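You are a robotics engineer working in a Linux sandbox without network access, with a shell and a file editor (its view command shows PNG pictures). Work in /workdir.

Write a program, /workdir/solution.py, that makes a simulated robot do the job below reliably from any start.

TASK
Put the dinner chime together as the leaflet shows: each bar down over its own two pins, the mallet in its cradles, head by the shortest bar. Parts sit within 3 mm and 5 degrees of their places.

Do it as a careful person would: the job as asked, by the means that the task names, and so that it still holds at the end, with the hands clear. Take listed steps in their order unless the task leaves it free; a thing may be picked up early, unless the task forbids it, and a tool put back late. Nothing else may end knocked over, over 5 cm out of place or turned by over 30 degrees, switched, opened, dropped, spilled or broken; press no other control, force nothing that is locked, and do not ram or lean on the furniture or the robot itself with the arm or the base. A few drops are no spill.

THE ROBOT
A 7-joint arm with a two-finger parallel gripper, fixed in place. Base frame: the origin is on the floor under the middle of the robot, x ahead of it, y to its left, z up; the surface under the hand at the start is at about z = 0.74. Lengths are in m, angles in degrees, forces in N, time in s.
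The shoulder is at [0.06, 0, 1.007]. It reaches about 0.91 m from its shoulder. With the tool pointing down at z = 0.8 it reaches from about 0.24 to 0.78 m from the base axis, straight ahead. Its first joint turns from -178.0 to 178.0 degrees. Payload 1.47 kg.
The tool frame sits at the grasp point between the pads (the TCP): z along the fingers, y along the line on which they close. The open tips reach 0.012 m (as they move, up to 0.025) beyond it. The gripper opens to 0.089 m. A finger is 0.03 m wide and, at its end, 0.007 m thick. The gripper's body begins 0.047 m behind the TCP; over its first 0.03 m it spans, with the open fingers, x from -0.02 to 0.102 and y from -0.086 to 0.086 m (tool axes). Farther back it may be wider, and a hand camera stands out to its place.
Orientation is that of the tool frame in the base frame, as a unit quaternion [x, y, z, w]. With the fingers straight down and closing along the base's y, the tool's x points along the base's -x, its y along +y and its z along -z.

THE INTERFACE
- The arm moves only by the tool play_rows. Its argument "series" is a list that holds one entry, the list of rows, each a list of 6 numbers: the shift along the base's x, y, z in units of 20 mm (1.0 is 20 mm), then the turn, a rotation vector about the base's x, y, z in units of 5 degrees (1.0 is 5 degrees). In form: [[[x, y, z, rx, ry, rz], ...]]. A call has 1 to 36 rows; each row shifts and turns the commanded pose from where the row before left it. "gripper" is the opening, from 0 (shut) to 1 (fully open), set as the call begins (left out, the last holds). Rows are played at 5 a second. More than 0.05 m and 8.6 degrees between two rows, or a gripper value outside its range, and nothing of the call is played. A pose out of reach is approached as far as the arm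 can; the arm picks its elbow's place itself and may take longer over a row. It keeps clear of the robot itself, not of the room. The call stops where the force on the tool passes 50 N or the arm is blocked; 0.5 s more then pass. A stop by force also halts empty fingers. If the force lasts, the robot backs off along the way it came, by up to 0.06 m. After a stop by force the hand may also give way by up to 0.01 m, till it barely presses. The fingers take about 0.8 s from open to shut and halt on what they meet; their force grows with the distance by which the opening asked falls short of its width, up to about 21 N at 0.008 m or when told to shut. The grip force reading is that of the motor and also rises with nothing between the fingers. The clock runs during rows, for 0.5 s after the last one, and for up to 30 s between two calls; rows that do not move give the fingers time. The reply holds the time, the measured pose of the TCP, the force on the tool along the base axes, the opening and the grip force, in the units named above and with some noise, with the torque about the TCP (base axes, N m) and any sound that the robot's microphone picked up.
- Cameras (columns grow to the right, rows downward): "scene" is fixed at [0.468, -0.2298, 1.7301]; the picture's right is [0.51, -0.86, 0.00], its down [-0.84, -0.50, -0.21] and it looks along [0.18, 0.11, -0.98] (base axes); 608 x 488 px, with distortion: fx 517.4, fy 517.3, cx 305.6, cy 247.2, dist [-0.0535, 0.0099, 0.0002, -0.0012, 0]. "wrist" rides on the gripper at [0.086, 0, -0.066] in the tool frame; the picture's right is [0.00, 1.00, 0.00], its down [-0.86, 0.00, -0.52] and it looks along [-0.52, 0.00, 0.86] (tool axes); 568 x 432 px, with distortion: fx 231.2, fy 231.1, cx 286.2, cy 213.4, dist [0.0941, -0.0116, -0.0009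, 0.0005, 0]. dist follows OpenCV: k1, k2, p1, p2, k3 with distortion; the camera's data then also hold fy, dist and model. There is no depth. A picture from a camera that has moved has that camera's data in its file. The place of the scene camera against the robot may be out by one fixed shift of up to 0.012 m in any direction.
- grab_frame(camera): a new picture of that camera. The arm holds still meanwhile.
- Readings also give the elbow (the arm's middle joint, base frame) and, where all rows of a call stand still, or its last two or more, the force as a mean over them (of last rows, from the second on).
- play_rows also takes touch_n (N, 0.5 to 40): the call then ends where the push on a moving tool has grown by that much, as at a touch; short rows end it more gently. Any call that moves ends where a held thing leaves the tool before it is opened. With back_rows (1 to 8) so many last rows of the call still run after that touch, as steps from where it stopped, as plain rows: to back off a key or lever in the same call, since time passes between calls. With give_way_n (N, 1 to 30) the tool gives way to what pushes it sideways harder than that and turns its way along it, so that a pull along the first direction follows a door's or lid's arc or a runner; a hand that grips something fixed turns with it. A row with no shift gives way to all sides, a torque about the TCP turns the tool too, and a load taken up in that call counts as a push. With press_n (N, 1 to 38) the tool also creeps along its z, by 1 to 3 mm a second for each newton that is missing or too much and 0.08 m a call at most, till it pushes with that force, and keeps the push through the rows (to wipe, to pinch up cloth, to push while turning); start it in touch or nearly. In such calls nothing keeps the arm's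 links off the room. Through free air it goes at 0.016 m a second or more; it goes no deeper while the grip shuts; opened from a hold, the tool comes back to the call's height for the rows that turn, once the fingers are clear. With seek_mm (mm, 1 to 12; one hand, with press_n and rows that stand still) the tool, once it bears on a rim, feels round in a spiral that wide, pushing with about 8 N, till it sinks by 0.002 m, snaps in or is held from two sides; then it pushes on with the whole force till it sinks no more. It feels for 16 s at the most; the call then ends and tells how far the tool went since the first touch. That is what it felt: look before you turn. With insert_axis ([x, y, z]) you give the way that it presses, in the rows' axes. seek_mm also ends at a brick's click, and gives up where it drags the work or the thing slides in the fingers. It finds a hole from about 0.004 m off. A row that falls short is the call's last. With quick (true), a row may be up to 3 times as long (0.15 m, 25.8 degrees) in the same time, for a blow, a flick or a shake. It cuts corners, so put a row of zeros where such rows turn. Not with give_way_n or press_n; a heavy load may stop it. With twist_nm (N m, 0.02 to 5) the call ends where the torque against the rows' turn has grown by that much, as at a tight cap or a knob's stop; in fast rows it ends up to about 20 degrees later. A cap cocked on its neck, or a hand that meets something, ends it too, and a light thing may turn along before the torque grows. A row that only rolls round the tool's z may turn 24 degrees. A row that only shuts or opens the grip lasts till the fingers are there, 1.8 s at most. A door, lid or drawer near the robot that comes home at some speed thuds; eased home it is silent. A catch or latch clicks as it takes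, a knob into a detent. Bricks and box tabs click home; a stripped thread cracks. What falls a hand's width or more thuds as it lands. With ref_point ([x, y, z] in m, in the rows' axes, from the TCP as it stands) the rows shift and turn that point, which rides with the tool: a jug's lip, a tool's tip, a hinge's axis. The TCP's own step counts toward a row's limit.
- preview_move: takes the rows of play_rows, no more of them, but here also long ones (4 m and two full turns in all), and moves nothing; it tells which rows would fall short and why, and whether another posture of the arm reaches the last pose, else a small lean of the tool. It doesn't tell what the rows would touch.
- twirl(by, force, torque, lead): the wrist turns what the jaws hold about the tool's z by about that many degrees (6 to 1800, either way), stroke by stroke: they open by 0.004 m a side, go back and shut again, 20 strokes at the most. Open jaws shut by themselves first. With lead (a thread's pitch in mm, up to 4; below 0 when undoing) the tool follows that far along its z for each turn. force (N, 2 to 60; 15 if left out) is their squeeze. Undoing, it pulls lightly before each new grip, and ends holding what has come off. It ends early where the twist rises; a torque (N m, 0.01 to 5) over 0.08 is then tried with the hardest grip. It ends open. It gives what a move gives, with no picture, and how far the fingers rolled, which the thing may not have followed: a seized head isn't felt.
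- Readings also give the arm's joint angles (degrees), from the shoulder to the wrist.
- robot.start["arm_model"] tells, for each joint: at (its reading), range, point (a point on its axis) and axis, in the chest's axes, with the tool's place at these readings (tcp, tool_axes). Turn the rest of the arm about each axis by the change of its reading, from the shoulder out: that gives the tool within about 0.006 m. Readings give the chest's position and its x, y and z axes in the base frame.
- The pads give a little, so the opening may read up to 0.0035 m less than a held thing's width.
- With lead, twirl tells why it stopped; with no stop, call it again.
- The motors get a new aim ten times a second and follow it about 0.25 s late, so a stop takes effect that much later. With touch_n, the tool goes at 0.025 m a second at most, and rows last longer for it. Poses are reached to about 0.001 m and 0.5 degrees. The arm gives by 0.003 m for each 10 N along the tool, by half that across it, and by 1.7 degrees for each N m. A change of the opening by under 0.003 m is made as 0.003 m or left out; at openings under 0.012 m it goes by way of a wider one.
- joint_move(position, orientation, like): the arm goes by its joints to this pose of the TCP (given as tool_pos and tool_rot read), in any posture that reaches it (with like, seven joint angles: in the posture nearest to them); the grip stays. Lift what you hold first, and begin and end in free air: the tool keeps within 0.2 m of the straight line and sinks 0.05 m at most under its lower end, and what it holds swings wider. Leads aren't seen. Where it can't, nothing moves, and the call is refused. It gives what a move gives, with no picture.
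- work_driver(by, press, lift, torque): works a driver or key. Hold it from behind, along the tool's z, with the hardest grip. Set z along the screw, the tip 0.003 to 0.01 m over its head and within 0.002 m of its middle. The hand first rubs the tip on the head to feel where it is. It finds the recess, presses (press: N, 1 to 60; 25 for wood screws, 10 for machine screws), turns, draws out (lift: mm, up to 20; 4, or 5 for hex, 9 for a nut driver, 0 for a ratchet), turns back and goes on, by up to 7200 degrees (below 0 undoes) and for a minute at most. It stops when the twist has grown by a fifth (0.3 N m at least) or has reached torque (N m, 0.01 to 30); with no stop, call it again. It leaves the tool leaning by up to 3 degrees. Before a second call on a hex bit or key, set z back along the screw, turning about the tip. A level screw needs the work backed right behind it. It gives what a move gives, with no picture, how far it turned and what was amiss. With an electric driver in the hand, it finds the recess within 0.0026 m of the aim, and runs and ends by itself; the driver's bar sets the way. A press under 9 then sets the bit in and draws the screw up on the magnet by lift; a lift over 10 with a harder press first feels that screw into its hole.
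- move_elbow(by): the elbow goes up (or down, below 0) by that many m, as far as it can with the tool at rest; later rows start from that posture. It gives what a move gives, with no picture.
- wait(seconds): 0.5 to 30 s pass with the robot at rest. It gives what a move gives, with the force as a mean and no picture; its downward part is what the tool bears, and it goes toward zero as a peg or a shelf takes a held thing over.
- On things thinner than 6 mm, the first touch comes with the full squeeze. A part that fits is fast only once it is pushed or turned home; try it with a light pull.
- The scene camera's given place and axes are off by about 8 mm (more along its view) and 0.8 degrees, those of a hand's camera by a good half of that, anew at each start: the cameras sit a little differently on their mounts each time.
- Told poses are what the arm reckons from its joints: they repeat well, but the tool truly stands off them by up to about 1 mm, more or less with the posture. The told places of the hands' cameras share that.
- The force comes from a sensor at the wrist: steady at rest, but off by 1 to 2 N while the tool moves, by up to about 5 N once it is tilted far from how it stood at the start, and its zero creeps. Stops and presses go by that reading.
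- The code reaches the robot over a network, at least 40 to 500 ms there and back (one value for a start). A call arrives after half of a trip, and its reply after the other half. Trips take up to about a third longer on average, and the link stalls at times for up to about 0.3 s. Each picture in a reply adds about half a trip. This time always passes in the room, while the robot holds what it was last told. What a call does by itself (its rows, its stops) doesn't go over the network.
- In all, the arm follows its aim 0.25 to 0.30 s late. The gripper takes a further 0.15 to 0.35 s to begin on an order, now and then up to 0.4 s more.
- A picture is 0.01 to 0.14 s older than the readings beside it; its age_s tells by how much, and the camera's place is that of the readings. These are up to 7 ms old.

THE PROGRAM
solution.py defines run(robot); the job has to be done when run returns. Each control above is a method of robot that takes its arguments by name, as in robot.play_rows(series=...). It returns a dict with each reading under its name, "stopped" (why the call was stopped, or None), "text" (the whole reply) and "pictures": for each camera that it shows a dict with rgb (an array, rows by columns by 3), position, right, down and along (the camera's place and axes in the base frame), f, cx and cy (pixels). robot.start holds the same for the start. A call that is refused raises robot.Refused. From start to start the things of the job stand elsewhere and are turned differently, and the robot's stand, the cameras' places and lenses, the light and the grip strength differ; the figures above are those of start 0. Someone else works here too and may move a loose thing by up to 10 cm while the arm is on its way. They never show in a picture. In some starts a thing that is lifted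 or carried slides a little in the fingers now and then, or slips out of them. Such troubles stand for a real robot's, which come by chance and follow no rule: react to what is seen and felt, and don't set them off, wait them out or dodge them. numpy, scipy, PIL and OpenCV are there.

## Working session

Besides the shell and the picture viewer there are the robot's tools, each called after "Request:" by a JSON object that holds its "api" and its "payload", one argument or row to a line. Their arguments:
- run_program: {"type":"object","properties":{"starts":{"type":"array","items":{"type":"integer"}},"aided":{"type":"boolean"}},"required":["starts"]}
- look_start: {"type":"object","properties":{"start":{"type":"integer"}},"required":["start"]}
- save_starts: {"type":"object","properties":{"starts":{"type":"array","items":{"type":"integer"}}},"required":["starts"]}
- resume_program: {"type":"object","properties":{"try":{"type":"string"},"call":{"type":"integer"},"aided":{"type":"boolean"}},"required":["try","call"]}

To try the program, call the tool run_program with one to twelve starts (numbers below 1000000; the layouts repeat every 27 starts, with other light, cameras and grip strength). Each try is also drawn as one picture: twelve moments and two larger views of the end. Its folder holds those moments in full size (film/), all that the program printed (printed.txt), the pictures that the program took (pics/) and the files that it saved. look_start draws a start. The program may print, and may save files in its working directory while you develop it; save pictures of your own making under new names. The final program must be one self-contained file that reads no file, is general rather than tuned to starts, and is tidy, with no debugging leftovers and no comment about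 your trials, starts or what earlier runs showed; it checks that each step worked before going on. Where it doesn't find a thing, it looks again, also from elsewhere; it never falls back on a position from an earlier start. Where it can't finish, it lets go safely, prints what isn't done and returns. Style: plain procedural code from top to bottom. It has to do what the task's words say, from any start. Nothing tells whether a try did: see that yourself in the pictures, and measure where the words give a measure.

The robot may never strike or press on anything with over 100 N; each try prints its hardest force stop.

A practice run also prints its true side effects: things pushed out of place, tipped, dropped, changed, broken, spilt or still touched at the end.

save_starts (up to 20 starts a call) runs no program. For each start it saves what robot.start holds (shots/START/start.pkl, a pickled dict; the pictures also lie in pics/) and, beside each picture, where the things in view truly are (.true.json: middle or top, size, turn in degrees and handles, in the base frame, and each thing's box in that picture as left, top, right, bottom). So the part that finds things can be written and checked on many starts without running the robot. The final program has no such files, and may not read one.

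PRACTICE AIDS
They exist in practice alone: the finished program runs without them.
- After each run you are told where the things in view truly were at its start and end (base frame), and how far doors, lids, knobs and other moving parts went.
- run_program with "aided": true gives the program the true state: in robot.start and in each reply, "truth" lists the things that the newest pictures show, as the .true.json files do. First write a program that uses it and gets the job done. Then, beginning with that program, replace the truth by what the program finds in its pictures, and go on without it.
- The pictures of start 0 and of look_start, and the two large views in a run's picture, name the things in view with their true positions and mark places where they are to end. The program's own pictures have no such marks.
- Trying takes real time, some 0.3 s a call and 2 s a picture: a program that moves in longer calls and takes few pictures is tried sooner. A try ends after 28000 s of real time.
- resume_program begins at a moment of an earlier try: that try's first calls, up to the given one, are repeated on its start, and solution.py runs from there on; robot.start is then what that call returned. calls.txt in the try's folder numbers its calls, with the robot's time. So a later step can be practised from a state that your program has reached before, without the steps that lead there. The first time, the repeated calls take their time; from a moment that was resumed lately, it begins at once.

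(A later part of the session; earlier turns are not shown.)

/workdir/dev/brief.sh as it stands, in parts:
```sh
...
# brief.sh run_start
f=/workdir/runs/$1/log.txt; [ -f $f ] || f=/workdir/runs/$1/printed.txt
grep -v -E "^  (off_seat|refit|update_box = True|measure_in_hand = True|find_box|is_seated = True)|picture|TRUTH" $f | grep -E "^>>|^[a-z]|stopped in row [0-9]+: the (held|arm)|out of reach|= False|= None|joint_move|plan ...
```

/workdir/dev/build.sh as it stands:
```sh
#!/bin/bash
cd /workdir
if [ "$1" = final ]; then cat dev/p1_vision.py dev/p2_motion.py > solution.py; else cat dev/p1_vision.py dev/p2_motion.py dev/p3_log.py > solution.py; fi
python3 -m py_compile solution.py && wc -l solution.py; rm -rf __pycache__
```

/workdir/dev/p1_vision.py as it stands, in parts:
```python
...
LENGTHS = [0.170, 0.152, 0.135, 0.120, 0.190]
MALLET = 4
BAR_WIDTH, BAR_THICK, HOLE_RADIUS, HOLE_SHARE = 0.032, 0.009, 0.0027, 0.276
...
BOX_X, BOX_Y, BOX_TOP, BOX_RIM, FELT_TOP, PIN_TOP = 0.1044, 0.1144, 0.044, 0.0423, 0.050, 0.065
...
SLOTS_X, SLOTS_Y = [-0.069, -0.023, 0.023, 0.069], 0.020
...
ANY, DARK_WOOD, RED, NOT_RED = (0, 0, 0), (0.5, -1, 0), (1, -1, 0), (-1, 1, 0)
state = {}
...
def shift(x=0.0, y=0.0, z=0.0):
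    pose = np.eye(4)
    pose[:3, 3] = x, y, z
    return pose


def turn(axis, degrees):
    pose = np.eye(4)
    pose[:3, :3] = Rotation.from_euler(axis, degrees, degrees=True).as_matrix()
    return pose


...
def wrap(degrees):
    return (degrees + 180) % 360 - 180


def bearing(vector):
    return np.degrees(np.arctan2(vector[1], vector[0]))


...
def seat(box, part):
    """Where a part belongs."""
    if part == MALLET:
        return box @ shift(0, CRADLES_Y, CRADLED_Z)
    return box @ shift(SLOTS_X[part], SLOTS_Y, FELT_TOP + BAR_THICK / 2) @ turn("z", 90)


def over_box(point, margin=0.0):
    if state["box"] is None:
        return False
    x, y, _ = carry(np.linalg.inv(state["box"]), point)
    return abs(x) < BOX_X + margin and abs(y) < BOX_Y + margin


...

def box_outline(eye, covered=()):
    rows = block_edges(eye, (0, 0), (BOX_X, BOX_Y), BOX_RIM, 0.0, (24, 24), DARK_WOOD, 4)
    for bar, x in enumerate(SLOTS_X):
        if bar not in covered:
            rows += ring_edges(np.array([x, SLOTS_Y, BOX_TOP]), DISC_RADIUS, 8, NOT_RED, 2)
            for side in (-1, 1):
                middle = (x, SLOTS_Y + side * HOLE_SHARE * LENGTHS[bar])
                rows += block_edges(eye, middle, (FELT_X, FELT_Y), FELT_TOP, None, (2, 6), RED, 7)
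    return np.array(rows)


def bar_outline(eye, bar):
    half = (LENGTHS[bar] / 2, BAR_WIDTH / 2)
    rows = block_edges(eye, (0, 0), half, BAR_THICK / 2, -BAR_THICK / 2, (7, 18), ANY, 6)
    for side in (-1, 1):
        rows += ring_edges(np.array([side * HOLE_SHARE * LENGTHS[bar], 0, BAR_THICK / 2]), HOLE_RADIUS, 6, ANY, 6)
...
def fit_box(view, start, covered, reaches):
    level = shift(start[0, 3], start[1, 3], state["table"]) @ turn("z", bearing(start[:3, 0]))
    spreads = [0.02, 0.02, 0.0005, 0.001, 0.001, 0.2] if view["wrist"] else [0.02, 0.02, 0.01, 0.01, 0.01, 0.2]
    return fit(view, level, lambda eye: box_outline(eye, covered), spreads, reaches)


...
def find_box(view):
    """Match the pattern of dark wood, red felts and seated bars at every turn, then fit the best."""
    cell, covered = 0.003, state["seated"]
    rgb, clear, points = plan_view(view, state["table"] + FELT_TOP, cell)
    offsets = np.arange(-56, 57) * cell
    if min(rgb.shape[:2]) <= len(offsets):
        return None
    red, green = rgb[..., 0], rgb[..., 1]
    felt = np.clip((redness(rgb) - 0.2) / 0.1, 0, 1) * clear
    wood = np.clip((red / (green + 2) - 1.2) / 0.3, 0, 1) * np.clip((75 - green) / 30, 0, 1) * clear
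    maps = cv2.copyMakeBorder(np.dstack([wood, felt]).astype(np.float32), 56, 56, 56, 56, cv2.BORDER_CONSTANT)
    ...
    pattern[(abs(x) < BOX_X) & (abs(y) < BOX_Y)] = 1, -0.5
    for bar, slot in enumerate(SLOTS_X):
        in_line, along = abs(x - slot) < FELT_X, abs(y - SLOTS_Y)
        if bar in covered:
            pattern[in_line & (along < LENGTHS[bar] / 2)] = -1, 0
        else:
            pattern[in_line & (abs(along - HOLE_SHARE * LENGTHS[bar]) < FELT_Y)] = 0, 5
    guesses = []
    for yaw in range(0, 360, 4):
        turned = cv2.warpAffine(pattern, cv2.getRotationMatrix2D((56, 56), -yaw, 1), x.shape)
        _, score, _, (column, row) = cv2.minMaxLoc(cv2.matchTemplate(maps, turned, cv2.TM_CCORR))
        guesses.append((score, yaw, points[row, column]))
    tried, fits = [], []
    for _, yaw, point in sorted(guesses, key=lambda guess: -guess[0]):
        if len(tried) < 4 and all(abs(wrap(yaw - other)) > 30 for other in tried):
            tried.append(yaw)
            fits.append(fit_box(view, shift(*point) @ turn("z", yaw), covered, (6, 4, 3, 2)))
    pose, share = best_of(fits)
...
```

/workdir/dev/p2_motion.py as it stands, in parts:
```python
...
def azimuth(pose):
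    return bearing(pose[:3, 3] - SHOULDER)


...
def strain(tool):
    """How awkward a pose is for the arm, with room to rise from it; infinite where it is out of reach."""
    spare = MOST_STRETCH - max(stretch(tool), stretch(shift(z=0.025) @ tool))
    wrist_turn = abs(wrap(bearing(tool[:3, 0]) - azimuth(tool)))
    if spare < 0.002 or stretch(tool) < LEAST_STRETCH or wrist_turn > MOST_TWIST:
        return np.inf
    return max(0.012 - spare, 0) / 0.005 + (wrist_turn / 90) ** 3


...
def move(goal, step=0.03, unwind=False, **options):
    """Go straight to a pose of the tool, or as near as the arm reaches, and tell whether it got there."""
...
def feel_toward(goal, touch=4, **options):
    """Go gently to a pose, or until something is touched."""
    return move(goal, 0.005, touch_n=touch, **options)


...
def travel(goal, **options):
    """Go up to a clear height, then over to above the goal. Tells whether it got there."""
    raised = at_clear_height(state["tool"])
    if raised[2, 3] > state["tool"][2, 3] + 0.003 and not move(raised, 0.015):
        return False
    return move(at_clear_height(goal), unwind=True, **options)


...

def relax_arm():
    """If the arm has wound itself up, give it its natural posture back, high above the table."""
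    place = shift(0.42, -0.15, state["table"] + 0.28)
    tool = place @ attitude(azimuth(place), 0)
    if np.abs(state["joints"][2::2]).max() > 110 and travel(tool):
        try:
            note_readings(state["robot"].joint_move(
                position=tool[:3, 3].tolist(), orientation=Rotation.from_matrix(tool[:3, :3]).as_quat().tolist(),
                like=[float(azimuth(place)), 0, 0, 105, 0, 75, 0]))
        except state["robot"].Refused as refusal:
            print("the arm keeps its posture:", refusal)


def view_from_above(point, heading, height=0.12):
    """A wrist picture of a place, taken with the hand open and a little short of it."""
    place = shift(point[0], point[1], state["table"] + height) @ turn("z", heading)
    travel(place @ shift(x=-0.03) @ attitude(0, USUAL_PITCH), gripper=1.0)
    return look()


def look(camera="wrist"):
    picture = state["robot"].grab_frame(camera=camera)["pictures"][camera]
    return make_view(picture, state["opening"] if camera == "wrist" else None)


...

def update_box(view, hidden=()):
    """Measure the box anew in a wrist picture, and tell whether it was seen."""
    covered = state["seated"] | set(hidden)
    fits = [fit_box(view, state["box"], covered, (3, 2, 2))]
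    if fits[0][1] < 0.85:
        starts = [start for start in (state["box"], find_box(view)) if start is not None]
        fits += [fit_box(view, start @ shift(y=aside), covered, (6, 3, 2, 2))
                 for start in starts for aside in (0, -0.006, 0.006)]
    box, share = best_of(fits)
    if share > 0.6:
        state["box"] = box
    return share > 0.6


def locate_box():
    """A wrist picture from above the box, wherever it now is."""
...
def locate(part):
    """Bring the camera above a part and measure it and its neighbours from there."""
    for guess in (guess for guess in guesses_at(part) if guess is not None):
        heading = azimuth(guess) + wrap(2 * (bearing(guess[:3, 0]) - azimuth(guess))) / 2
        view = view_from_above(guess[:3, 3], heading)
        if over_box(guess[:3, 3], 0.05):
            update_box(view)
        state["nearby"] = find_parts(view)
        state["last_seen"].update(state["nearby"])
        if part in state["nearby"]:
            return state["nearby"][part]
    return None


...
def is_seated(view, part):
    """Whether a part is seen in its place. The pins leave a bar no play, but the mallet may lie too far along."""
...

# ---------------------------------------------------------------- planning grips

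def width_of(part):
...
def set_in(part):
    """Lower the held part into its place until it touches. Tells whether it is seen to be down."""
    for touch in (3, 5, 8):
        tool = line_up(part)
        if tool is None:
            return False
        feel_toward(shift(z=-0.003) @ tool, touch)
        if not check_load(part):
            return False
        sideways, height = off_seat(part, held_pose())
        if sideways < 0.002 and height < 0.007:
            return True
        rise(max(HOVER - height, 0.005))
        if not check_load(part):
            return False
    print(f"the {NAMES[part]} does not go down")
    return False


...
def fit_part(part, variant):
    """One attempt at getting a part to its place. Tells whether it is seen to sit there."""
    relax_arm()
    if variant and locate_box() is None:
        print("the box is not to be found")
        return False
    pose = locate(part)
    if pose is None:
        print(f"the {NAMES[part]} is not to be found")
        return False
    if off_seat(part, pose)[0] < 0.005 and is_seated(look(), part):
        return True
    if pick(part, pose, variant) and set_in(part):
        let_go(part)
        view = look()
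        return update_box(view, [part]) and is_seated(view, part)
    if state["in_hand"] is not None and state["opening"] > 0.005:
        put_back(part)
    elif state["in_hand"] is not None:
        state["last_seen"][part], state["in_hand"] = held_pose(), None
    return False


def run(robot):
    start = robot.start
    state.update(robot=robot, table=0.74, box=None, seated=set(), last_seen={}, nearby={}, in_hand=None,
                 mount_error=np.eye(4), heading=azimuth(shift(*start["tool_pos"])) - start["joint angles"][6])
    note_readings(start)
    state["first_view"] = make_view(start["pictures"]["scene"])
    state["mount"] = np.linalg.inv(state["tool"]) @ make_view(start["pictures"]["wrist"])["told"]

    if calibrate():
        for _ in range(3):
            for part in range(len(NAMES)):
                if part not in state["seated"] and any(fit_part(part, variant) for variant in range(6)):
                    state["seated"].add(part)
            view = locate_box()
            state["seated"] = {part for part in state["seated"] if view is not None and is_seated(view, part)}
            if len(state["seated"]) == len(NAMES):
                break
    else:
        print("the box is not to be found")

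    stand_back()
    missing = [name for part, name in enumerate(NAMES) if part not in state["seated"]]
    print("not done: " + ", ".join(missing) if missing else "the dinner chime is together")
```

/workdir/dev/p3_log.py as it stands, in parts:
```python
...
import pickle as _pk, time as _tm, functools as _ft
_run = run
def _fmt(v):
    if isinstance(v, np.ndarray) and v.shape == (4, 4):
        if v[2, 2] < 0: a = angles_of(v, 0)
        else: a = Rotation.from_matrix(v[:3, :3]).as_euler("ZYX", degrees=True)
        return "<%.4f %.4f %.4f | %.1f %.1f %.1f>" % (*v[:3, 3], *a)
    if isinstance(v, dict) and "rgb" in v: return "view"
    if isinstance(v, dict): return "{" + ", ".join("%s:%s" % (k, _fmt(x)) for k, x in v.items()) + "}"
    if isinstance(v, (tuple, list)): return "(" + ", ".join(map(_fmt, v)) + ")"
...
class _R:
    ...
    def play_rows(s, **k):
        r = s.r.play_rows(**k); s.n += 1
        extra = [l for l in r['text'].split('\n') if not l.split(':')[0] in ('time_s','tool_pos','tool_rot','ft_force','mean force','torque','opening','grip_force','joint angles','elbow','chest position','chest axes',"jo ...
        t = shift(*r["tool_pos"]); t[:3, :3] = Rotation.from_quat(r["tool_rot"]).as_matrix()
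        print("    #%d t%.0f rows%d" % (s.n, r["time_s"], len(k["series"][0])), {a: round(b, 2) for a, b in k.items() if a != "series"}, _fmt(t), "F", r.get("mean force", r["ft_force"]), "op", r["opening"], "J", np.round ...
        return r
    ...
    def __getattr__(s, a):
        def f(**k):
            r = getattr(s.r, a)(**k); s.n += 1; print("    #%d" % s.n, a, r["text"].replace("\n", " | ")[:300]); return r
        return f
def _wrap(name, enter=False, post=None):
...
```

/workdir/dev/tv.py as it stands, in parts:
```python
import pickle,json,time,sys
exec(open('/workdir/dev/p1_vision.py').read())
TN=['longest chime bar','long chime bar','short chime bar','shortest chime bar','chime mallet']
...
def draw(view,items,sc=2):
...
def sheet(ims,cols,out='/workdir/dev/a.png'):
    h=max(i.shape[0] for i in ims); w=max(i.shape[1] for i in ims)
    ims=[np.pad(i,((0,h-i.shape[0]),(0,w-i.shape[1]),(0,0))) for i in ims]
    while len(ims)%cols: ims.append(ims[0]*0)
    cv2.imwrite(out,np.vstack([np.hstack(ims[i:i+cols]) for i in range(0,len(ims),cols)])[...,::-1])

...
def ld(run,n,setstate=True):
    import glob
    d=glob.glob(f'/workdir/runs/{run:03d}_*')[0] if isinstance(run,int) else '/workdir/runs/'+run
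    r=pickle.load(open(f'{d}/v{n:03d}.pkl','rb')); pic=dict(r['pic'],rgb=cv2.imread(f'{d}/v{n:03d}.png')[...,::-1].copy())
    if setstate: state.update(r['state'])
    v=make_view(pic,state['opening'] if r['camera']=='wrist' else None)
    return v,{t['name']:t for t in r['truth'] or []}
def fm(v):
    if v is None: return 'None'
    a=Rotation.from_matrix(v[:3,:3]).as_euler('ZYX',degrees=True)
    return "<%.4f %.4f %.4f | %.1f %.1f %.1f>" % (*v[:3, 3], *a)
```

View /workdir/dev/a.png

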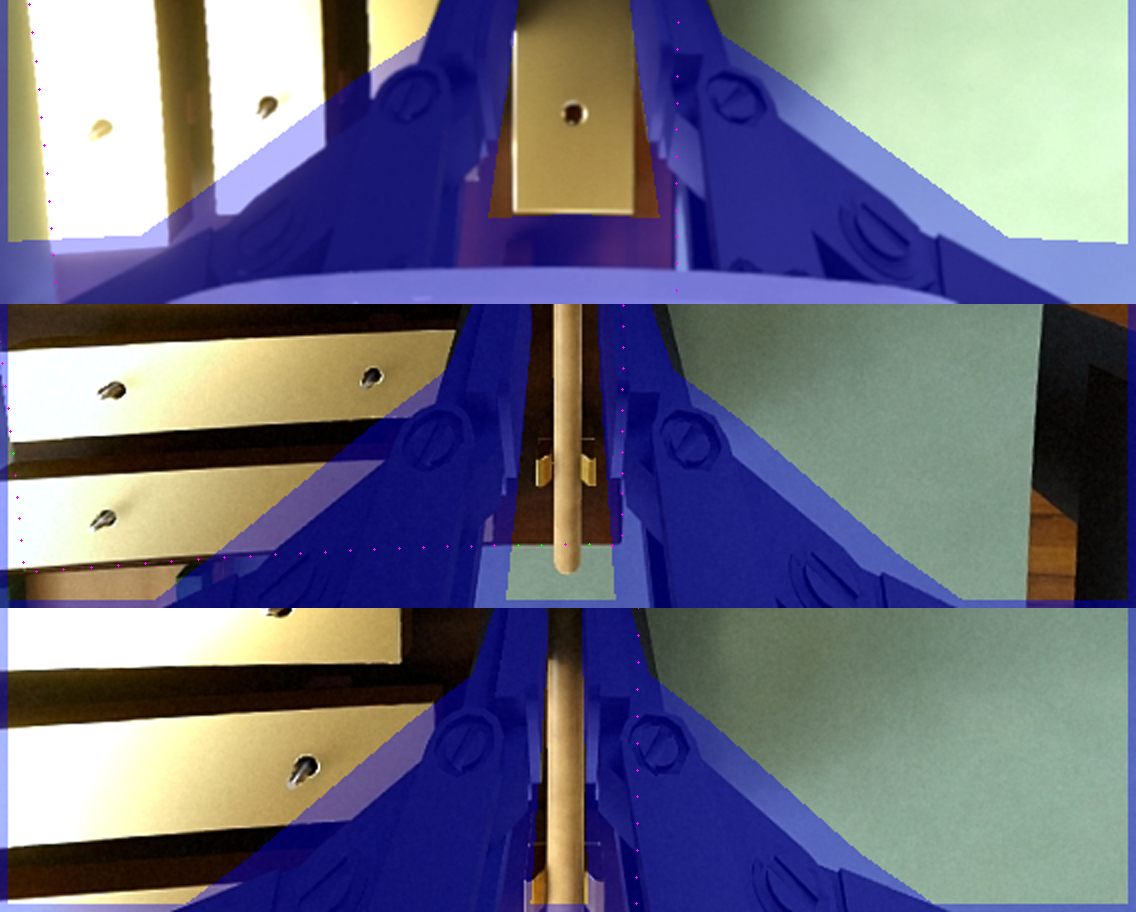

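```bash
cd /workdir && python3 - <<'E'
def edit(p, pairs):
    s=open(p).read()
    for a,b in pairs:
        assert s.count(a)==1,(a,s.count(a))
        s=s.replace(a,b)
    open(p,'w').write(s)
edit('dev/p1_vision.py',[
('''def box_outline(eye, covered=()):
''','''def box_outline(eye, covered=()):
    """The box's rim, sound holes and felts, less what the bars listed in covered hide."""
'''),
('''(2, 6), RED, 7)
    return np.array(rows)
''','''(2, 6), RED, 7)
    rows = np.array(rows)
    for bar in set(covered) - {MALLET}:
        places = rows[:, :3]
        x, y, _ = (places + (eye - places) * (FELT_TOP + BAR_THICK / 2 - places[:, 2:]) / (eye[2] - places[:, 2:])).T
        rows = rows[(abs(x - SLOTS_X[bar]) > BAR_WIDTH / 2 + 0.007) | (abs(y - SLOTS_Y) > LENGTHS[bar] / 2 + 0.007)]
    return rows
'''),
('''    """Match the pattern of dark wood, red felts and seated bars at every turn, then fit the best."""
''','''    """Match the pattern of dark wood, red felts and seated bars, then fit the best matches.

    With its felts hidden the box looks much the same from all sides, so only turns near the known one are tried.
    """
'''),
('''    for yaw in range(0, 360, 4):
''','''    for yaw in range(0, 360, 4) if state["box"] is None else bearing(state["box"][:3, 0]) + np.arange(-40, 41, 4):
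'''),
])
edit('dev/p2_motion.py',[
('''    """Go gently to a pose, or until something is touched."""
    return move(goal, 0.005, touch_n=touch, **options)
''','''    """Go gently to a pose, or until something is touched twice; one touch may be no more than a jolt."""
    return any(move(goal, 0.005, touch_n=touch, **options) for _ in range(2))
'''),
('''    if np.abs(state["joints"][2::2]).max() > 110 and travel(tool):
''','''    winding = state["joints"][::2] - [azimuth(state["tool"]), 0, 0, 0]
    if np.abs(winding).max() > 60 and travel(tool):
'''),
('''    relax_arm()
    if variant and locate_box() is None:
        print("the box is not to be found")
        return False
''','''    if variant and locate_box() is None:
        print("the box is not to be found")
        return False
    relax_arm()
'''),
('''    for touch in (3, 5, 8):
''','''    for touch, tolerance in ((3, 0.0011), (5, 0.0015), (8, 0.002)):
'''),
('''        if sideways < 0.002 and height < 0.007:
''','''        if sideways < (tolerance if part == MALLET else 0.003) and height < 0.007:
'''),
('''def look(camera="wrist"):''','''def view_along(pose):
    """A wrist picture of a part, with the hand turned along it the nearer way."""
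    return view_from_above(pose[:3, 3], azimuth(pose) + wrap(2 * (bearing(pose[:3, 0]) - azimuth(pose))) / 2)


def look(camera="wrist"):'''),
('''        heading = azimuth(guess) + wrap(2 * (bearing(guess[:3, 0]) - azimuth(guess))) / 2
        view = view_from_above(guess[:3, 3], heading)
''','''        view = view_along(guess)
'''),
('''            view = locate_box()
            state["seated"] = {part for part in state["seated"] if view is not None and is_seated(view, part)}
''','''            state["seated"] = still_seated()
'''),
('''# ---------------------------------------------------------------- planning grips
''','''def still_seated():
    """Look over the parts that were set in; one that is in doubt gets a look from straight above."""
    view = locate_box()
    if view is None:
        return set()
    return {part for part in state["seated"]
            if is_seated(view, part) or is_seated(view_along(seat(state["box"], part)), part)}


# ---------------------------------------------------------------- planning grips
'''),
])
s=open('dev/p3_log.py').read()
s=s.replace("_run = run\n","""_run = run
import builtins as _b
_log = []
def print(*a):
    if not _log: _log.append(open("log.txt", "w", buffering=1))
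    _b.print(*a, file=_log[0])
    if isinstance(a[0], str) and a[0][0].isalpha(): _b.print(*a)
""")
s=s.replace("round(b, 2)","round(float(b), 2)")
s=s.replace('''print("    #%d" % s.n, a, r["text"].replace("\\n", " | ")[:300])''','''print("    #%d" % s.n, a, r["tool_pos"], np.round(r["joint angles"]).tolist(), r["stopped"])''')
open('dev/p3_log.py','w').write(s)
E
cat > dev/t13.py <<'E'
exec(open('/workdir/dev/tv.py').read()); exec(open('/workdir/dev/p2_motion.py').read())
import glob
for run in sys.argv[1:]:
    ns=sorted(int(f[-7:-4]) for f in glob.glob(f'/workdir/runs/{run}/v*.pkl'))
    out=[]; tb=None
    for n in ns:
        v,T=ld(run,n)
        tb=T.get('dinner chime box',tb)
        if not v['wrist'] or state['box'] is None or not over_box(state['tool'][:3,3],0.1): continue
        if abs(wrap(bearing(state['box'][:3,0])-tb['yaw']))>20: continue
        cov=state['seated']|({state['in_hand'][0]} if state['in_hand'] else set())
        s0=fit_box(v,state['box'],cov,(3,2,2))[1]
        ok=update_box(v,cov)
        e=np.linalg.norm(state['box'][:2,3]-tb['centre'][:2])*1000
        if s0<0.85 or not ok or e>1.8: out.append('%d:%.2f,%s,%.1f'%(n,s0,ok,e))
    print(run,len(ns),out)
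E
python3 dev/t13.py 007_start0 007_start23 007_start12 007_start5
```

```text
007_start0 50 ['28:0.80,True,0.4', '30:0.74,True,1.6', '33:0.81,True,1.5', '35:0.15,False,0.4', '37:0.00,True,2.7', '40:0.10,True,2.1', '52:0.71,True,0.4', '74:0.69,True,0.6', '96:0.63,True,0.9', '98:0.57,False,0.8']
007_start23 100 ['28:0.79,True,0.4', '32:0.73,True,1.9', '35:0.87,True,2.9', '37:1.00,True,2.8', '39:0.00,True,4.0', '42:0.46,True,3.3', '52:0.75,True,0.4', '57:0.38,False,0.4', '59:0.21,False,0.4', '61:0.30,False,0.4', '64:0.35,False,0.4', '74:0.66,True,0.2', '96:0.64,True,0.7', '98:0.09,True,8.1', '101:0.20,False,8.1', '103:0.15,False,8.1', '105:0.00,False,8.1', '108:0.00,False,8.1', '111:0.09,True,1.0', '160:0.81,True,1.2', '212:0.07,True,7.9', '215:0.26,True,12.2', '217:0.18,False,7.9', '219:0.19,False,7.9', '222:0.01,True,0.6', '224:0.52,True,8.5', '227:0.30,False,8.5', '229:0.15,False,8.5', '231:0.05,False,8.5', '234:0.00,False,8.5', '237:0.36,True,1.0']
007_start12 75 ['30:0.77,True,0.6', '32:0.74,True,0.5', '35:0.65,True,1.5', '37:0.54,True,1.7', '39:0.28,True,2.0', '42:0.49,True,1.7', '52:0.74,True,0.8', '56:0.55,False,0.7', '76:0.73,True,0.8', '99:0.50,False,0.6', '124:0.80,True,1.1', '126:0.50,False,1.1', '156:0.68,True,0.7', '172:0.79,True,0.8', '177:0.79,True,0.8', '181:0.65,True,0.8', '182:0.60,False,0.9', '186:0.58,False,0.7', '187:0.59,False,0.4']
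007_start5 133 ['28:0.61,True,1.1', '30:0.38,False,1.2', '32:0.00,False,1.2', '35:0.09,False,1.2', '47:0.75,True,1.1', '49:0.70,True,1.6', '51:0.50,True,2.4', '53:0.45,True,2.8', '55:0.00,False,1.1', '58:0.45,True,2.9', '68:0.73,True,1.2', '73:0.00,False,1.2', '75:0.00,False,1.2', '77:0.00,False,1.2', '80:0.00,False,1.2', '90:0.69,True,1.0', '189:0.51,False,0.7', '223:0.43,False,28.7', '225:0.38,False,29.5', '235:0.39,True,1.4']
```

```bash
cd /workdir && cat > dev/ed.py <<'E'
def edit(p, pairs):
    s=open(p).read()
    for a,b in pairs:
        assert s.count(a)==1,(a,s.count(a))
        s=s.replace(a,b)
    open(p,'w').write(s)
P1,P2,P3='/workdir/dev/p1_vision.py','/workdir/dev/p2_motion.py','/workdir/dev/p3_log.py'
E
python3 - <<'E'
exec(open('dev/ed.py').read())
edit(P2,[('''def update_box(view, hidden=()):
    """Measure the box anew in a wrist picture, and tell whether it was seen."""
''','''def update_box(view, hidden=range(MALLET)):
    """Measure the box anew in a wrist picture, not relying on the felts of hidden bars. Tells whether it was seen."""
''')])
E
cat > dev/score.py <<'E'
# score.py : paste-free summary of runs from their logs
import sys,glob,re,os
for pat in sys.argv[1:]:
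  for d in sorted(glob.glob('/workdir/runs/'+pat+'*'),key=lambda s:(s[:-len(s.split('_')[-1])],int(s.split('start')[-1]))):
    if not os.path.exists(d+'/log.txt'): continue
    L=open(d+'/log.txt').read().split('\n')
    att=[l[13:-1].replace(', ','.') for l in L if l.startswith('>> fit_part')]
    msgs=[l for l in L if l and l[0].isalpha()]
    oor=sum('out of reach' in l for l in L); left=sum('left the tool' in l for l in L)
    print(os.path.basename(d),' '.join(att),'| oor',oor,'left',left,'|','; '.join(msgs)[:300])
E
dev/build.sh
```

```text
1077 solution.py
```

Request:
{"api": "run_program", "payload": {
  "starts": [5,1,2,3,4,6,7,8,9,10,11,13],
  "aided": true
}}

```text
start 5: the program ran to its end; ended at 335 s after 173 calls; force stops 0; side effects: none; picture: runs/008_start5/film.png
truly, at the start (base frame, m): dinner chime box middle [0.497, -0.173, 0.772], turned 177.0 degrees; longest chime bar middle [0.7, -0.462, 0.756], turned -82.0 degrees; long chime bar middle [0.652, 0.026, 0.756], turned -115.0 degrees; short chime bar middle [0.69, -0.393, 0.756], turned -82.0 degrees; shortest chime bar middle [0.682, 0.09, 0.756], turned -115.0 degrees; chime mallet middle [0.581, -0.464, 0.763], turned -82.0 degrees
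truly, at the end (base frame, m): dinner chime box middle [0.501, -0.059, 0.772], turned 147.0 degrees; longest chime bar middle [0.548, -0.113, 0.794], turned 148.0 degrees; long chime bar middle [0.509, -0.089, 0.794], turned 147.0 degrees; short chime bar middle [0.471, -0.063, 0.794], turned 146.0 degrees; shortest chime bar middle [0.432, -0.038, 0.794], turned 146.0 degrees; chime mallet middle [0.552, 0.018, 0.8], turned 147.0 degrees
the short bar slipped out of the fingers
the dinner chime is together

start 1: the program ran to its end; ended at 228 s after 128 calls; force stops 0; side effects: none; picture: runs/008_start1/film.png
truly, at the start (base frame, m): dinner chime box middle [0.602, -0.194, 0.772], turned -93.0 degrees; longest chime bar middle [0.632, -0.468, 0.756], turned -101.0 degrees; long chime bar middle [0.667, 0.01, 0.756], turned -95.0 degrees; short chime bar middle [0.645, -0.4, 0.756], turned -101.0 degrees; shortest chime bar middle [0.673, 0.08, 0.756], turned -95.0 degrees; chime mallet middle [0.373, -0.378, 0.75], turned 73.0 degrees; right bar rest middle [0.594, -0.426, 0.754], turned -101.0 degrees
truly, at the end (base frame, m): dinner chime box middle [0.602, -0.194, 0.772], turned -93.0 degrees; longest chime bar middle [0.626, -0.126, 0.794], turned -93.0 degrees; long chime bar middle [0.624, -0.172, 0.794], turned -93.0 degrees; short chime bar middle [0.621, -0.217, 0.794], turned -93.0 degrees; shortest chime bar middle [0.619, -0.265, 0.794], turned -93.0 degrees; chime mallet middle [0.51, -0.189, 0.8], turned -93.0 degrees
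the dinner chime is together

start 2: the program ran to its end; ended at 325 s after 188 calls; force stops 0; side effects: none; picture: runs/008_start2/film.png
truly, at the start (base frame, m): dinner chime box middle [0.715, -0.226, 0.772], turned -88.0 degrees; longest chime bar middle [0.683, -0.494, 0.756], turned -98.0 degrees; long chime bar middle [0.654, -0.045, 0.756], turned -100.0 degrees; short chime bar middle [0.693, -0.424, 0.756], turned -98.0 degrees; shortest chime bar middle [0.666, 0.024, 0.756], turned -100.0 degrees; chime mallet middle [0.568, -0.461, 0.763], turned -98.0 degrees
truly, at the end (base frame, m): dinner chime box middle [0.767, -0.217, 0.772], turned -88.0 degrees; longest chime bar middle [0.784, -0.147, 0.794], turned -88.0 degrees; long chime bar middle [0.786, -0.193, 0.794], turned -88.0 degrees; short chime bar middle [0.788, -0.24, 0.794], turned -88.0 degrees; shortest chime bar middle [0.789, -0.286, 0.794], turned -88.0 degrees; chime mallet middle [0.675, -0.221, 0.8], turned -88.0 degrees
the longest bar slipped out of the fingers
the mallet slipped out of the fingers
the dinner chime is together

start 3: the program ran to its end; ended at 221 s after 147 calls; force stops 0; side effects: none; picture: runs/008_start3/film.png
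truly, at the start (base frame, m): dinner chime box middle [0.651, -0.229, 0.772], turned -79.0 degrees; longest chime bar middle [0.627, -0.524, 0.756], turned -112.0 degrees; long chime bar middle [0.636, -0.037, 0.756], turned -80.0 degrees; short chime bar middle [0.653, -0.459, 0.756], turned -112.0 degrees; shortest chime bar middle [0.624, 0.032, 0.756], turned -80.0 degrees; chime mallet middle [0.523, -0.465, 0.763], turned -112.0 degrees; left bar rest middle [0.63, -0.002, 0.746], turned -80.0 degrees
truly, at the end (base frame, m): dinner chime box middle [0.593, -0.203, 0.772], turned -80.0 degrees; longest chime bar middle [0.6, -0.131, 0.794], turned -80.0 degrees; long chime bar middle [0.608, -0.176, 0.794], turned -80.0 degrees; short chime bar middle [0.616, -0.222, 0.794], turned -80.0 degrees; shortest chime bar middle [0.625, -0.268, 0.794], turned -80.0 degrees; chime mallet middle [0.503, -0.22, 0.8], turned -80.0 degrees
the fingers did not get down round the mallet
the dinner chime is together

start 4: the program ran to its end; ended at 90 s after 41 calls; force stops 0; side effects: none; picture: runs/008_start4/film.png
truly, at the start (base frame, m): dinner chime box middle [0.603, -0.185, 0.772], turned -85.0 degrees; longest chime bar middle [0.702, -0.429, 0.756], turned -85.0 degrees; long chime bar middle [0.602, 0.035, 0.756], turned -119.0 degrees; short chime bar middle [0.696, -0.36, 0.756], turned -85.0 degrees; shortest chime bar middle [0.635, 0.097, 0.756], turned -119.0 degrees; chime mallet middle [0.583, -0.425, 0.763], turned -85.0 degrees
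truly, at the end (base frame, m): dinner chime box middle [0.603, -0.185, 0.772], turned -85.0 degrees; longest chime bar middle [0.702, -0.429, 0.756], turned -85.0 degrees; long chime bar middle [0.602, 0.035, 0.756], turned -119.0 degrees; short chime bar middle [0.696, -0.36, 0.756], turned -85.0 degrees; shortest chime bar middle [0.635, 0.097, 0.756], turned -119.0 degrees; chime mallet middle [0.583, -0.425, 0.763], turned -85.0 degrees
the box is not to be found
not done: longest bar, long bar, short bar, shortest bar, mallet

start 6: the program ran to its end; ended at 333 s after 187 calls; force stops 0; side effects: none; picture: runs/008_start6/film.png
truly, at the start (base frame, m): dinner chime box middle [0.53, -0.321, 0.772], turned -90.0 degrees; longest chime bar middle [0.624, -0.598, 0.756], turned -107.0 degrees; long chime bar middle [0.499, -0.143, 0.756], turned -99.0 degrees; short chime bar middle [0.645, -0.531, 0.756], turned -107.0 degrees; shortest chime bar middle [0.51, -0.073, 0.756], turned -99.0 degrees; chime mallet middle [0.358, -0.553, 0.75], turned 97.0 degrees; left bar rest middle [0.505, -0.108, 0.746], turned -99.0 degrees; right bar rest middle [0.592, -0.551, 0.754], turned -107.0 degrees
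truly, at the end (base frame, m): dinner chime box middle [0.597, -0.34, 0.772], turned -97.0 degrees; longest chime bar middle [0.625, -0.273, 0.794], turned -97.0 degrees; long chime bar middle [0.62, -0.32, 0.794], turned -97.0 degrees; short chime bar middle [0.615, -0.366, 0.794], turned -97.0 degrees; shortest chime bar middle [0.609, -0.411, 0.794], turned -96.0 degrees; chime mallet middle [0.506, -0.329, 0.8], turned -97.0 degrees
the short bar slipped out of the fingers
the dinner chime is together

start 7: the program ran to its end; ended at 186 s after 128 calls; force stops 0; side effects: none; picture: runs/008_start7/film.png
truly, at the start (base frame, m): dinner chime box middle [0.656, -0.131, 0.772], turned -86.0 degrees; longest chime bar middle [0.755, -0.392, 0.756], turned -72.0 degrees; long chime bar middle [0.699, 0.045, 0.756], turned -73.0 degrees; short chime bar middle [0.733, -0.326, 0.756], turned -72.0 degrees; shortest chime bar middle [0.678, 0.112, 0.756], turned -73.0 degrees; chime mallet middle [0.445, -0.273, 0.75], turned 127.0 degrees; right bar rest middle [0.701, -0.373, 0.754], turned -72.0 degrees
truly, at the end (base frame, m): dinner chime box middle [0.656, -0.131, 0.772], turned -86.0 degrees; longest chime bar middle [0.672, -0.061, 0.794], turned -86.0 degrees; long chime bar middle [0.675, -0.107, 0.794], turned -86.0 degrees; short chime bar middle [0.678, -0.153, 0.794], turned -86.0 degrees; shortest chime bar middle [0.682, -0.199, 0.794], turned -86.0 degrees; chime mallet middle [0.564, -0.137, 0.8], turned -86.0 degrees
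the dinner chime is together

start 8: the program ran to its end; ended at 84 s after 37 calls; force stops 0; side effects: none; picture: runs/008_start8/film.png
truly, at the start (base frame, m): dinner chime box middle [0.564, -0.171, 0.772], turned -81.0 degrees; longest chime bar middle [0.577, -0.426, 0.756], turned -92.0 degrees; long chime bar middle [0.653, 0.038, 0.756], turned -126.0 degrees; short chime bar middle [0.58, -0.356, 0.756], turned -92.0 degrees; shortest chime bar middle [0.695, 0.094, 0.756], turned -126.0 degrees; chime mallet middle [0.46, -0.406, 0.763], turned -92.0 degrees; right bar rest middle [0.534, -0.39, 0.754], turned -92.0 degrees
truly, at the end (base frame, m): dinner chime box middle [0.564, -0.171, 0.772], turned -81.0 degrees; longest chime bar middle [0.577, -0.426, 0.756], turned -92.0 degrees; long chime bar middle [0.653, 0.038, 0.756], turned -126.0 degrees; short chime bar middle [0.58, -0.356, 0.756], turned -92.0 degrees; shortest chime bar middle [0.695, 0.094, 0.756], turned -126.0 degrees; chime mallet middle [0.46, -0.406, 0.763], turned -92.0 degrees
the box is not to be found
not done: longest bar, long bar, short bar, shortest bar, mallet

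start 9: the program ran to its end; ended at 217 s after 131 calls; force stops 0; side effects: none; picture: runs/008_start9/film.png
truly, at the start (base frame, m): dinner chime box middle [0.657, -0.237, 0.772], turned -92.0 degrees; longest chime bar middle [0.54, -0.491, 0.756], turned -84.0 degrees; long chime bar middle [0.593, 0.001, 0.756], turned -100.0 degrees; short chime bar middle [0.533, -0.422, 0.756], turned -84.0 degrees; shortest chime bar middle [0.605, 0.07, 0.756], turned -100.0 degrees; chime mallet middle [0.42, -0.488, 0.763], turned -84.0 degrees; left bar rest middle [0.599, 0.035, 0.746], turned -100.0 degrees
truly, at the end (base frame, m): dinner chime box middle [0.657, -0.237, 0.772], turned -92.0 degrees; longest chime bar middle [0.681, -0.169, 0.794], turned -92.0 degrees; long chime bar middle [0.679, -0.215, 0.794], turned -92.0 degrees; short chime bar middle [0.676, -0.26, 0.794], turned -92.0 degrees; shortest chime bar middle [0.675, -0.307, 0.794], turned -93.0 degrees; chime mallet middle [0.566, -0.232, 0.8], turned -92.0 degrees
the dinner chime is together

start 10: the program ran to its end; ended at 217 s after 132 calls; force stops 0; side effects: none; picture: runs/008_start10/film.png
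truly, at the start (base frame, m): dinner chime box middle [0.587, -0.182, 0.772], turned -94.0 degrees; longest chime bar middle [0.608, -0.453, 0.756], turned -66.0 degrees; long chime bar middle [0.649, 0.043, 0.756], turned -58.0 degrees; short chime bar middle [0.58, -0.389, 0.756], turned -67.0 degrees; shortest chime bar middle [0.613, 0.103, 0.756], turned -58.0 degrees; chime mallet middle [0.493, -0.486, 0.763], turned -67.0 degrees; right bar rest middle [0.553, -0.439, 0.754], turned -66.0 degrees; leaflet middle [0.876, -0.307, 0.873], turned -102.0 degrees
truly, at the end (base frame, m): dinner chime box middle [0.587, -0.182, 0.772], turned -94.0 degrees; longest chime bar middle [0.612, -0.115, 0.794], turned -94.0 degrees; long chime bar middle [0.609, -0.16, 0.794], turned -94.0 degrees; short chime bar middle [0.607, -0.206, 0.794], turned -94.0 degrees; shortest chime bar middle [0.603, -0.253, 0.794], turned -93.0 degrees; chime mallet middle [0.495, -0.177, 0.8], turned -94.0 degrees
the dinner chime is together

start 11: the program ran to its end; ended at 97 s after 44 calls; force stops 0; side effects: none; picture: runs/008_start11/film.png
truly, at the start (base frame, m): dinner chime box middle [0.698, -0.171, 0.772], turned 83.0 degrees; longest chime bar middle [0.718, -0.446, 0.756], turned -79.0 degrees; long chime bar middle [0.664, 0.039, 0.756], turned -111.0 degrees; short chime bar middle [0.704, -0.377, 0.756], turned -79.0 degrees; shortest chime bar middle [0.689, 0.104, 0.756], turned -111.0 degrees; chime mallet middle [0.442, -0.486, 0.75], turned -105.0 degrees; left bar rest middle [0.676, 0.072, 0.746], turned -111.0 degrees
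truly, at the end (base frame, m): dinner chime box middle [0.698, -0.171, 0.772], turned 83.0 degrees; longest chime bar middle [0.718, -0.446, 0.756], turned -79.0 degrees; long chime bar middle [0.664, 0.039, 0.756], turned -111.0 degrees; short chime bar middle [0.704, -0.377, 0.756], turned -79.0 degrees; shortest chime bar middle [0.689, 0.104, 0.756], turned -111.0 degrees; chime mallet middle [0.442, -0.486, 0.75], turned -105.0 degrees
the box is not to be found
not done: longest bar, long bar, short bar, shortest bar, mallet

start 13: the program ran to its end; ended at 283 s after 179 calls; force stops 0; side effects: none; picture: runs/008_start13/film.png
truly, at the start (base frame, m): dinner chime box middle [0.662, -0.231, 0.772], turned 0.0 degrees; longest chime bar middle [0.675, -0.478, 0.756], turned -92.0 degrees; long chime bar middle [0.588, -0.049, 0.756], turned -69.0 degrees; short chime bar middle [0.677, -0.408, 0.756], turned -92.0 degrees; shortest chime bar middle [0.563, 0.017, 0.756], turned -69.0 degrees; chime mallet middle [0.557, -0.458, 0.763], turned -92.0 degrees
truly, at the end (base frame, m): dinner chime box middle [0.604, -0.229, 0.772], turned 0.0 degrees; longest chime bar middle [0.535, -0.208, 0.794], turned 180.0 degrees; long chime bar middle [0.581, -0.209, 0.794], turned 180.0 degrees; short chime bar middle [0.627, -0.209, 0.794], turned 180.0 degrees; shortest chime bar middle [0.673, -0.21, 0.794], turned 180.0 degrees; chime mallet middle [0.605, -0.321, 0.8], turned -1.0 degrees
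the dinner chime is together
```

```bash
cd /workdir; for s in 4 8 11; do grep -E "find_box|measure_mount|picture" runs/008_start$s/log.txt | head -16 | cut -c1-120; echo; done; cat > dev/t12.py <<'E'
exec(open('/workdir/dev/tv.py').read())
import glob
ims=[]
for run in ('008_start4','008_start8','008_start11'):
  ns=sorted(int(f[-7:-4]) for f in glob.glob(f'/workdir/runs/{run}/v*.pkl'))
  for n in ns[:2]:
    v,T=ld(run,n); t=T['dinner chime box']
    b,s=fit_box(v,shift(*t['centre'])@turn('z',t['yaw']),(),(6,4,3,2)); print(run,n,fm(b),s,t['centre'])
    ims.append(draw(v,[(b,box_outline)],2)[:760,160:1000])
sheet(ims[0::2]+ims[1::2],3)
E
python3 dev/t12.py
```

```text
  find_box = <0.5888 -0.1873 0.7513 | -85.6 -0.2 -1.0>  (1.0s)
    #2 picture wrist
  find_box = None  (0.6s)
    #3 picture scene
  find_box = <0.5958 -0.1893 0.7330 | -85.8 -0.5 1.1>  (0.9s)
    #5 picture wrist
  find_box = None  (0.6s)
    #7 picture wrist
  find_box = None  (0.7s)
    #9 picture wrist
  find_box = None  (0.7s)
    #11 picture wrist
  find_box = None  (0.7s)
    #13 picture wrist
  find_box = None  (0.6s)
    #15 picture wrist

  find_box = <0.5576 -0.1735 0.7516 | -81.1 -0.5 -0.3>  (0.9s)
    #2 picture wrist
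  find_box = None  (0.6s)
    #3 picture scene
  find_box = None  (0.9s)
    #5 picture wrist
  find_box = None  (0.7s)
    #7 picture wrist
  find_box = None  (0.8s)
    #9 picture wrist
  find_box = None  (0.7s)
    #11 picture wrist
  find_box = None  (0.6s)
    #13 picture wrist
  find_box = None  (0.7s)
    #15 picture wrist

  find_box = <0.7079 -0.1569 0.7562 | 82.8 -0.8 -0.5>  (0.9s)
    #3 picture wrist
  find_box = None  (0.6s)
    #4 picture scene
  find_box = <0.7080 -0.1569 0.7559 | 82.7 -0.6 -0.5>  (0.9s)
    #6 picture wrist
  find_box = None  (0.6s)
    #8 picture wrist
  find_box = None  (0.7s)
    #10 picture wrist
  find_box = <0.7070 -0.1661 0.7475 | 82.4 0.0 0.1>  (0.7s)
    #12 picture wrist
  find_box = None  (0.6s)
    #14 picture wrist
  find_box = None  (0.7s)
    #16 picture wrist

008_start4 2 <0.6015 -0.1847 0.7400 | -85.8 0.0 -0.0> 0.14942389326864766 [0.603, -0.185, 0.772]
008_start4 3 <0.5958 -0.1893 0.7330 | -85.8 -0.5 1.1> 0.5616258741258742 [0.603, -0.185, 0.772]
008_start8 2 <0.5645 -0.1710 0.7406 | -82.0 0.0 0.0> 0.1114414996767938 [0.564, -0.171, 0.772]
008_start8 3 <0.5578 -0.1737 0.7512 | -81.1 -0.2 -0.1> 0.1993006993006993 [0.564, -0.171, 0.772]
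008_start11 3 <0.7024 -0.1677 0.7398 | 82.4 -0.0 0.0> 0.21486349848331648 [0.698, -0.171, 0.772]
008_start11 4 <0.7058 -0.1790 0.7535 | 82.6 0.0 -0.3> 0.26223776223776224 [0.698, -0.171, 0.772]
```

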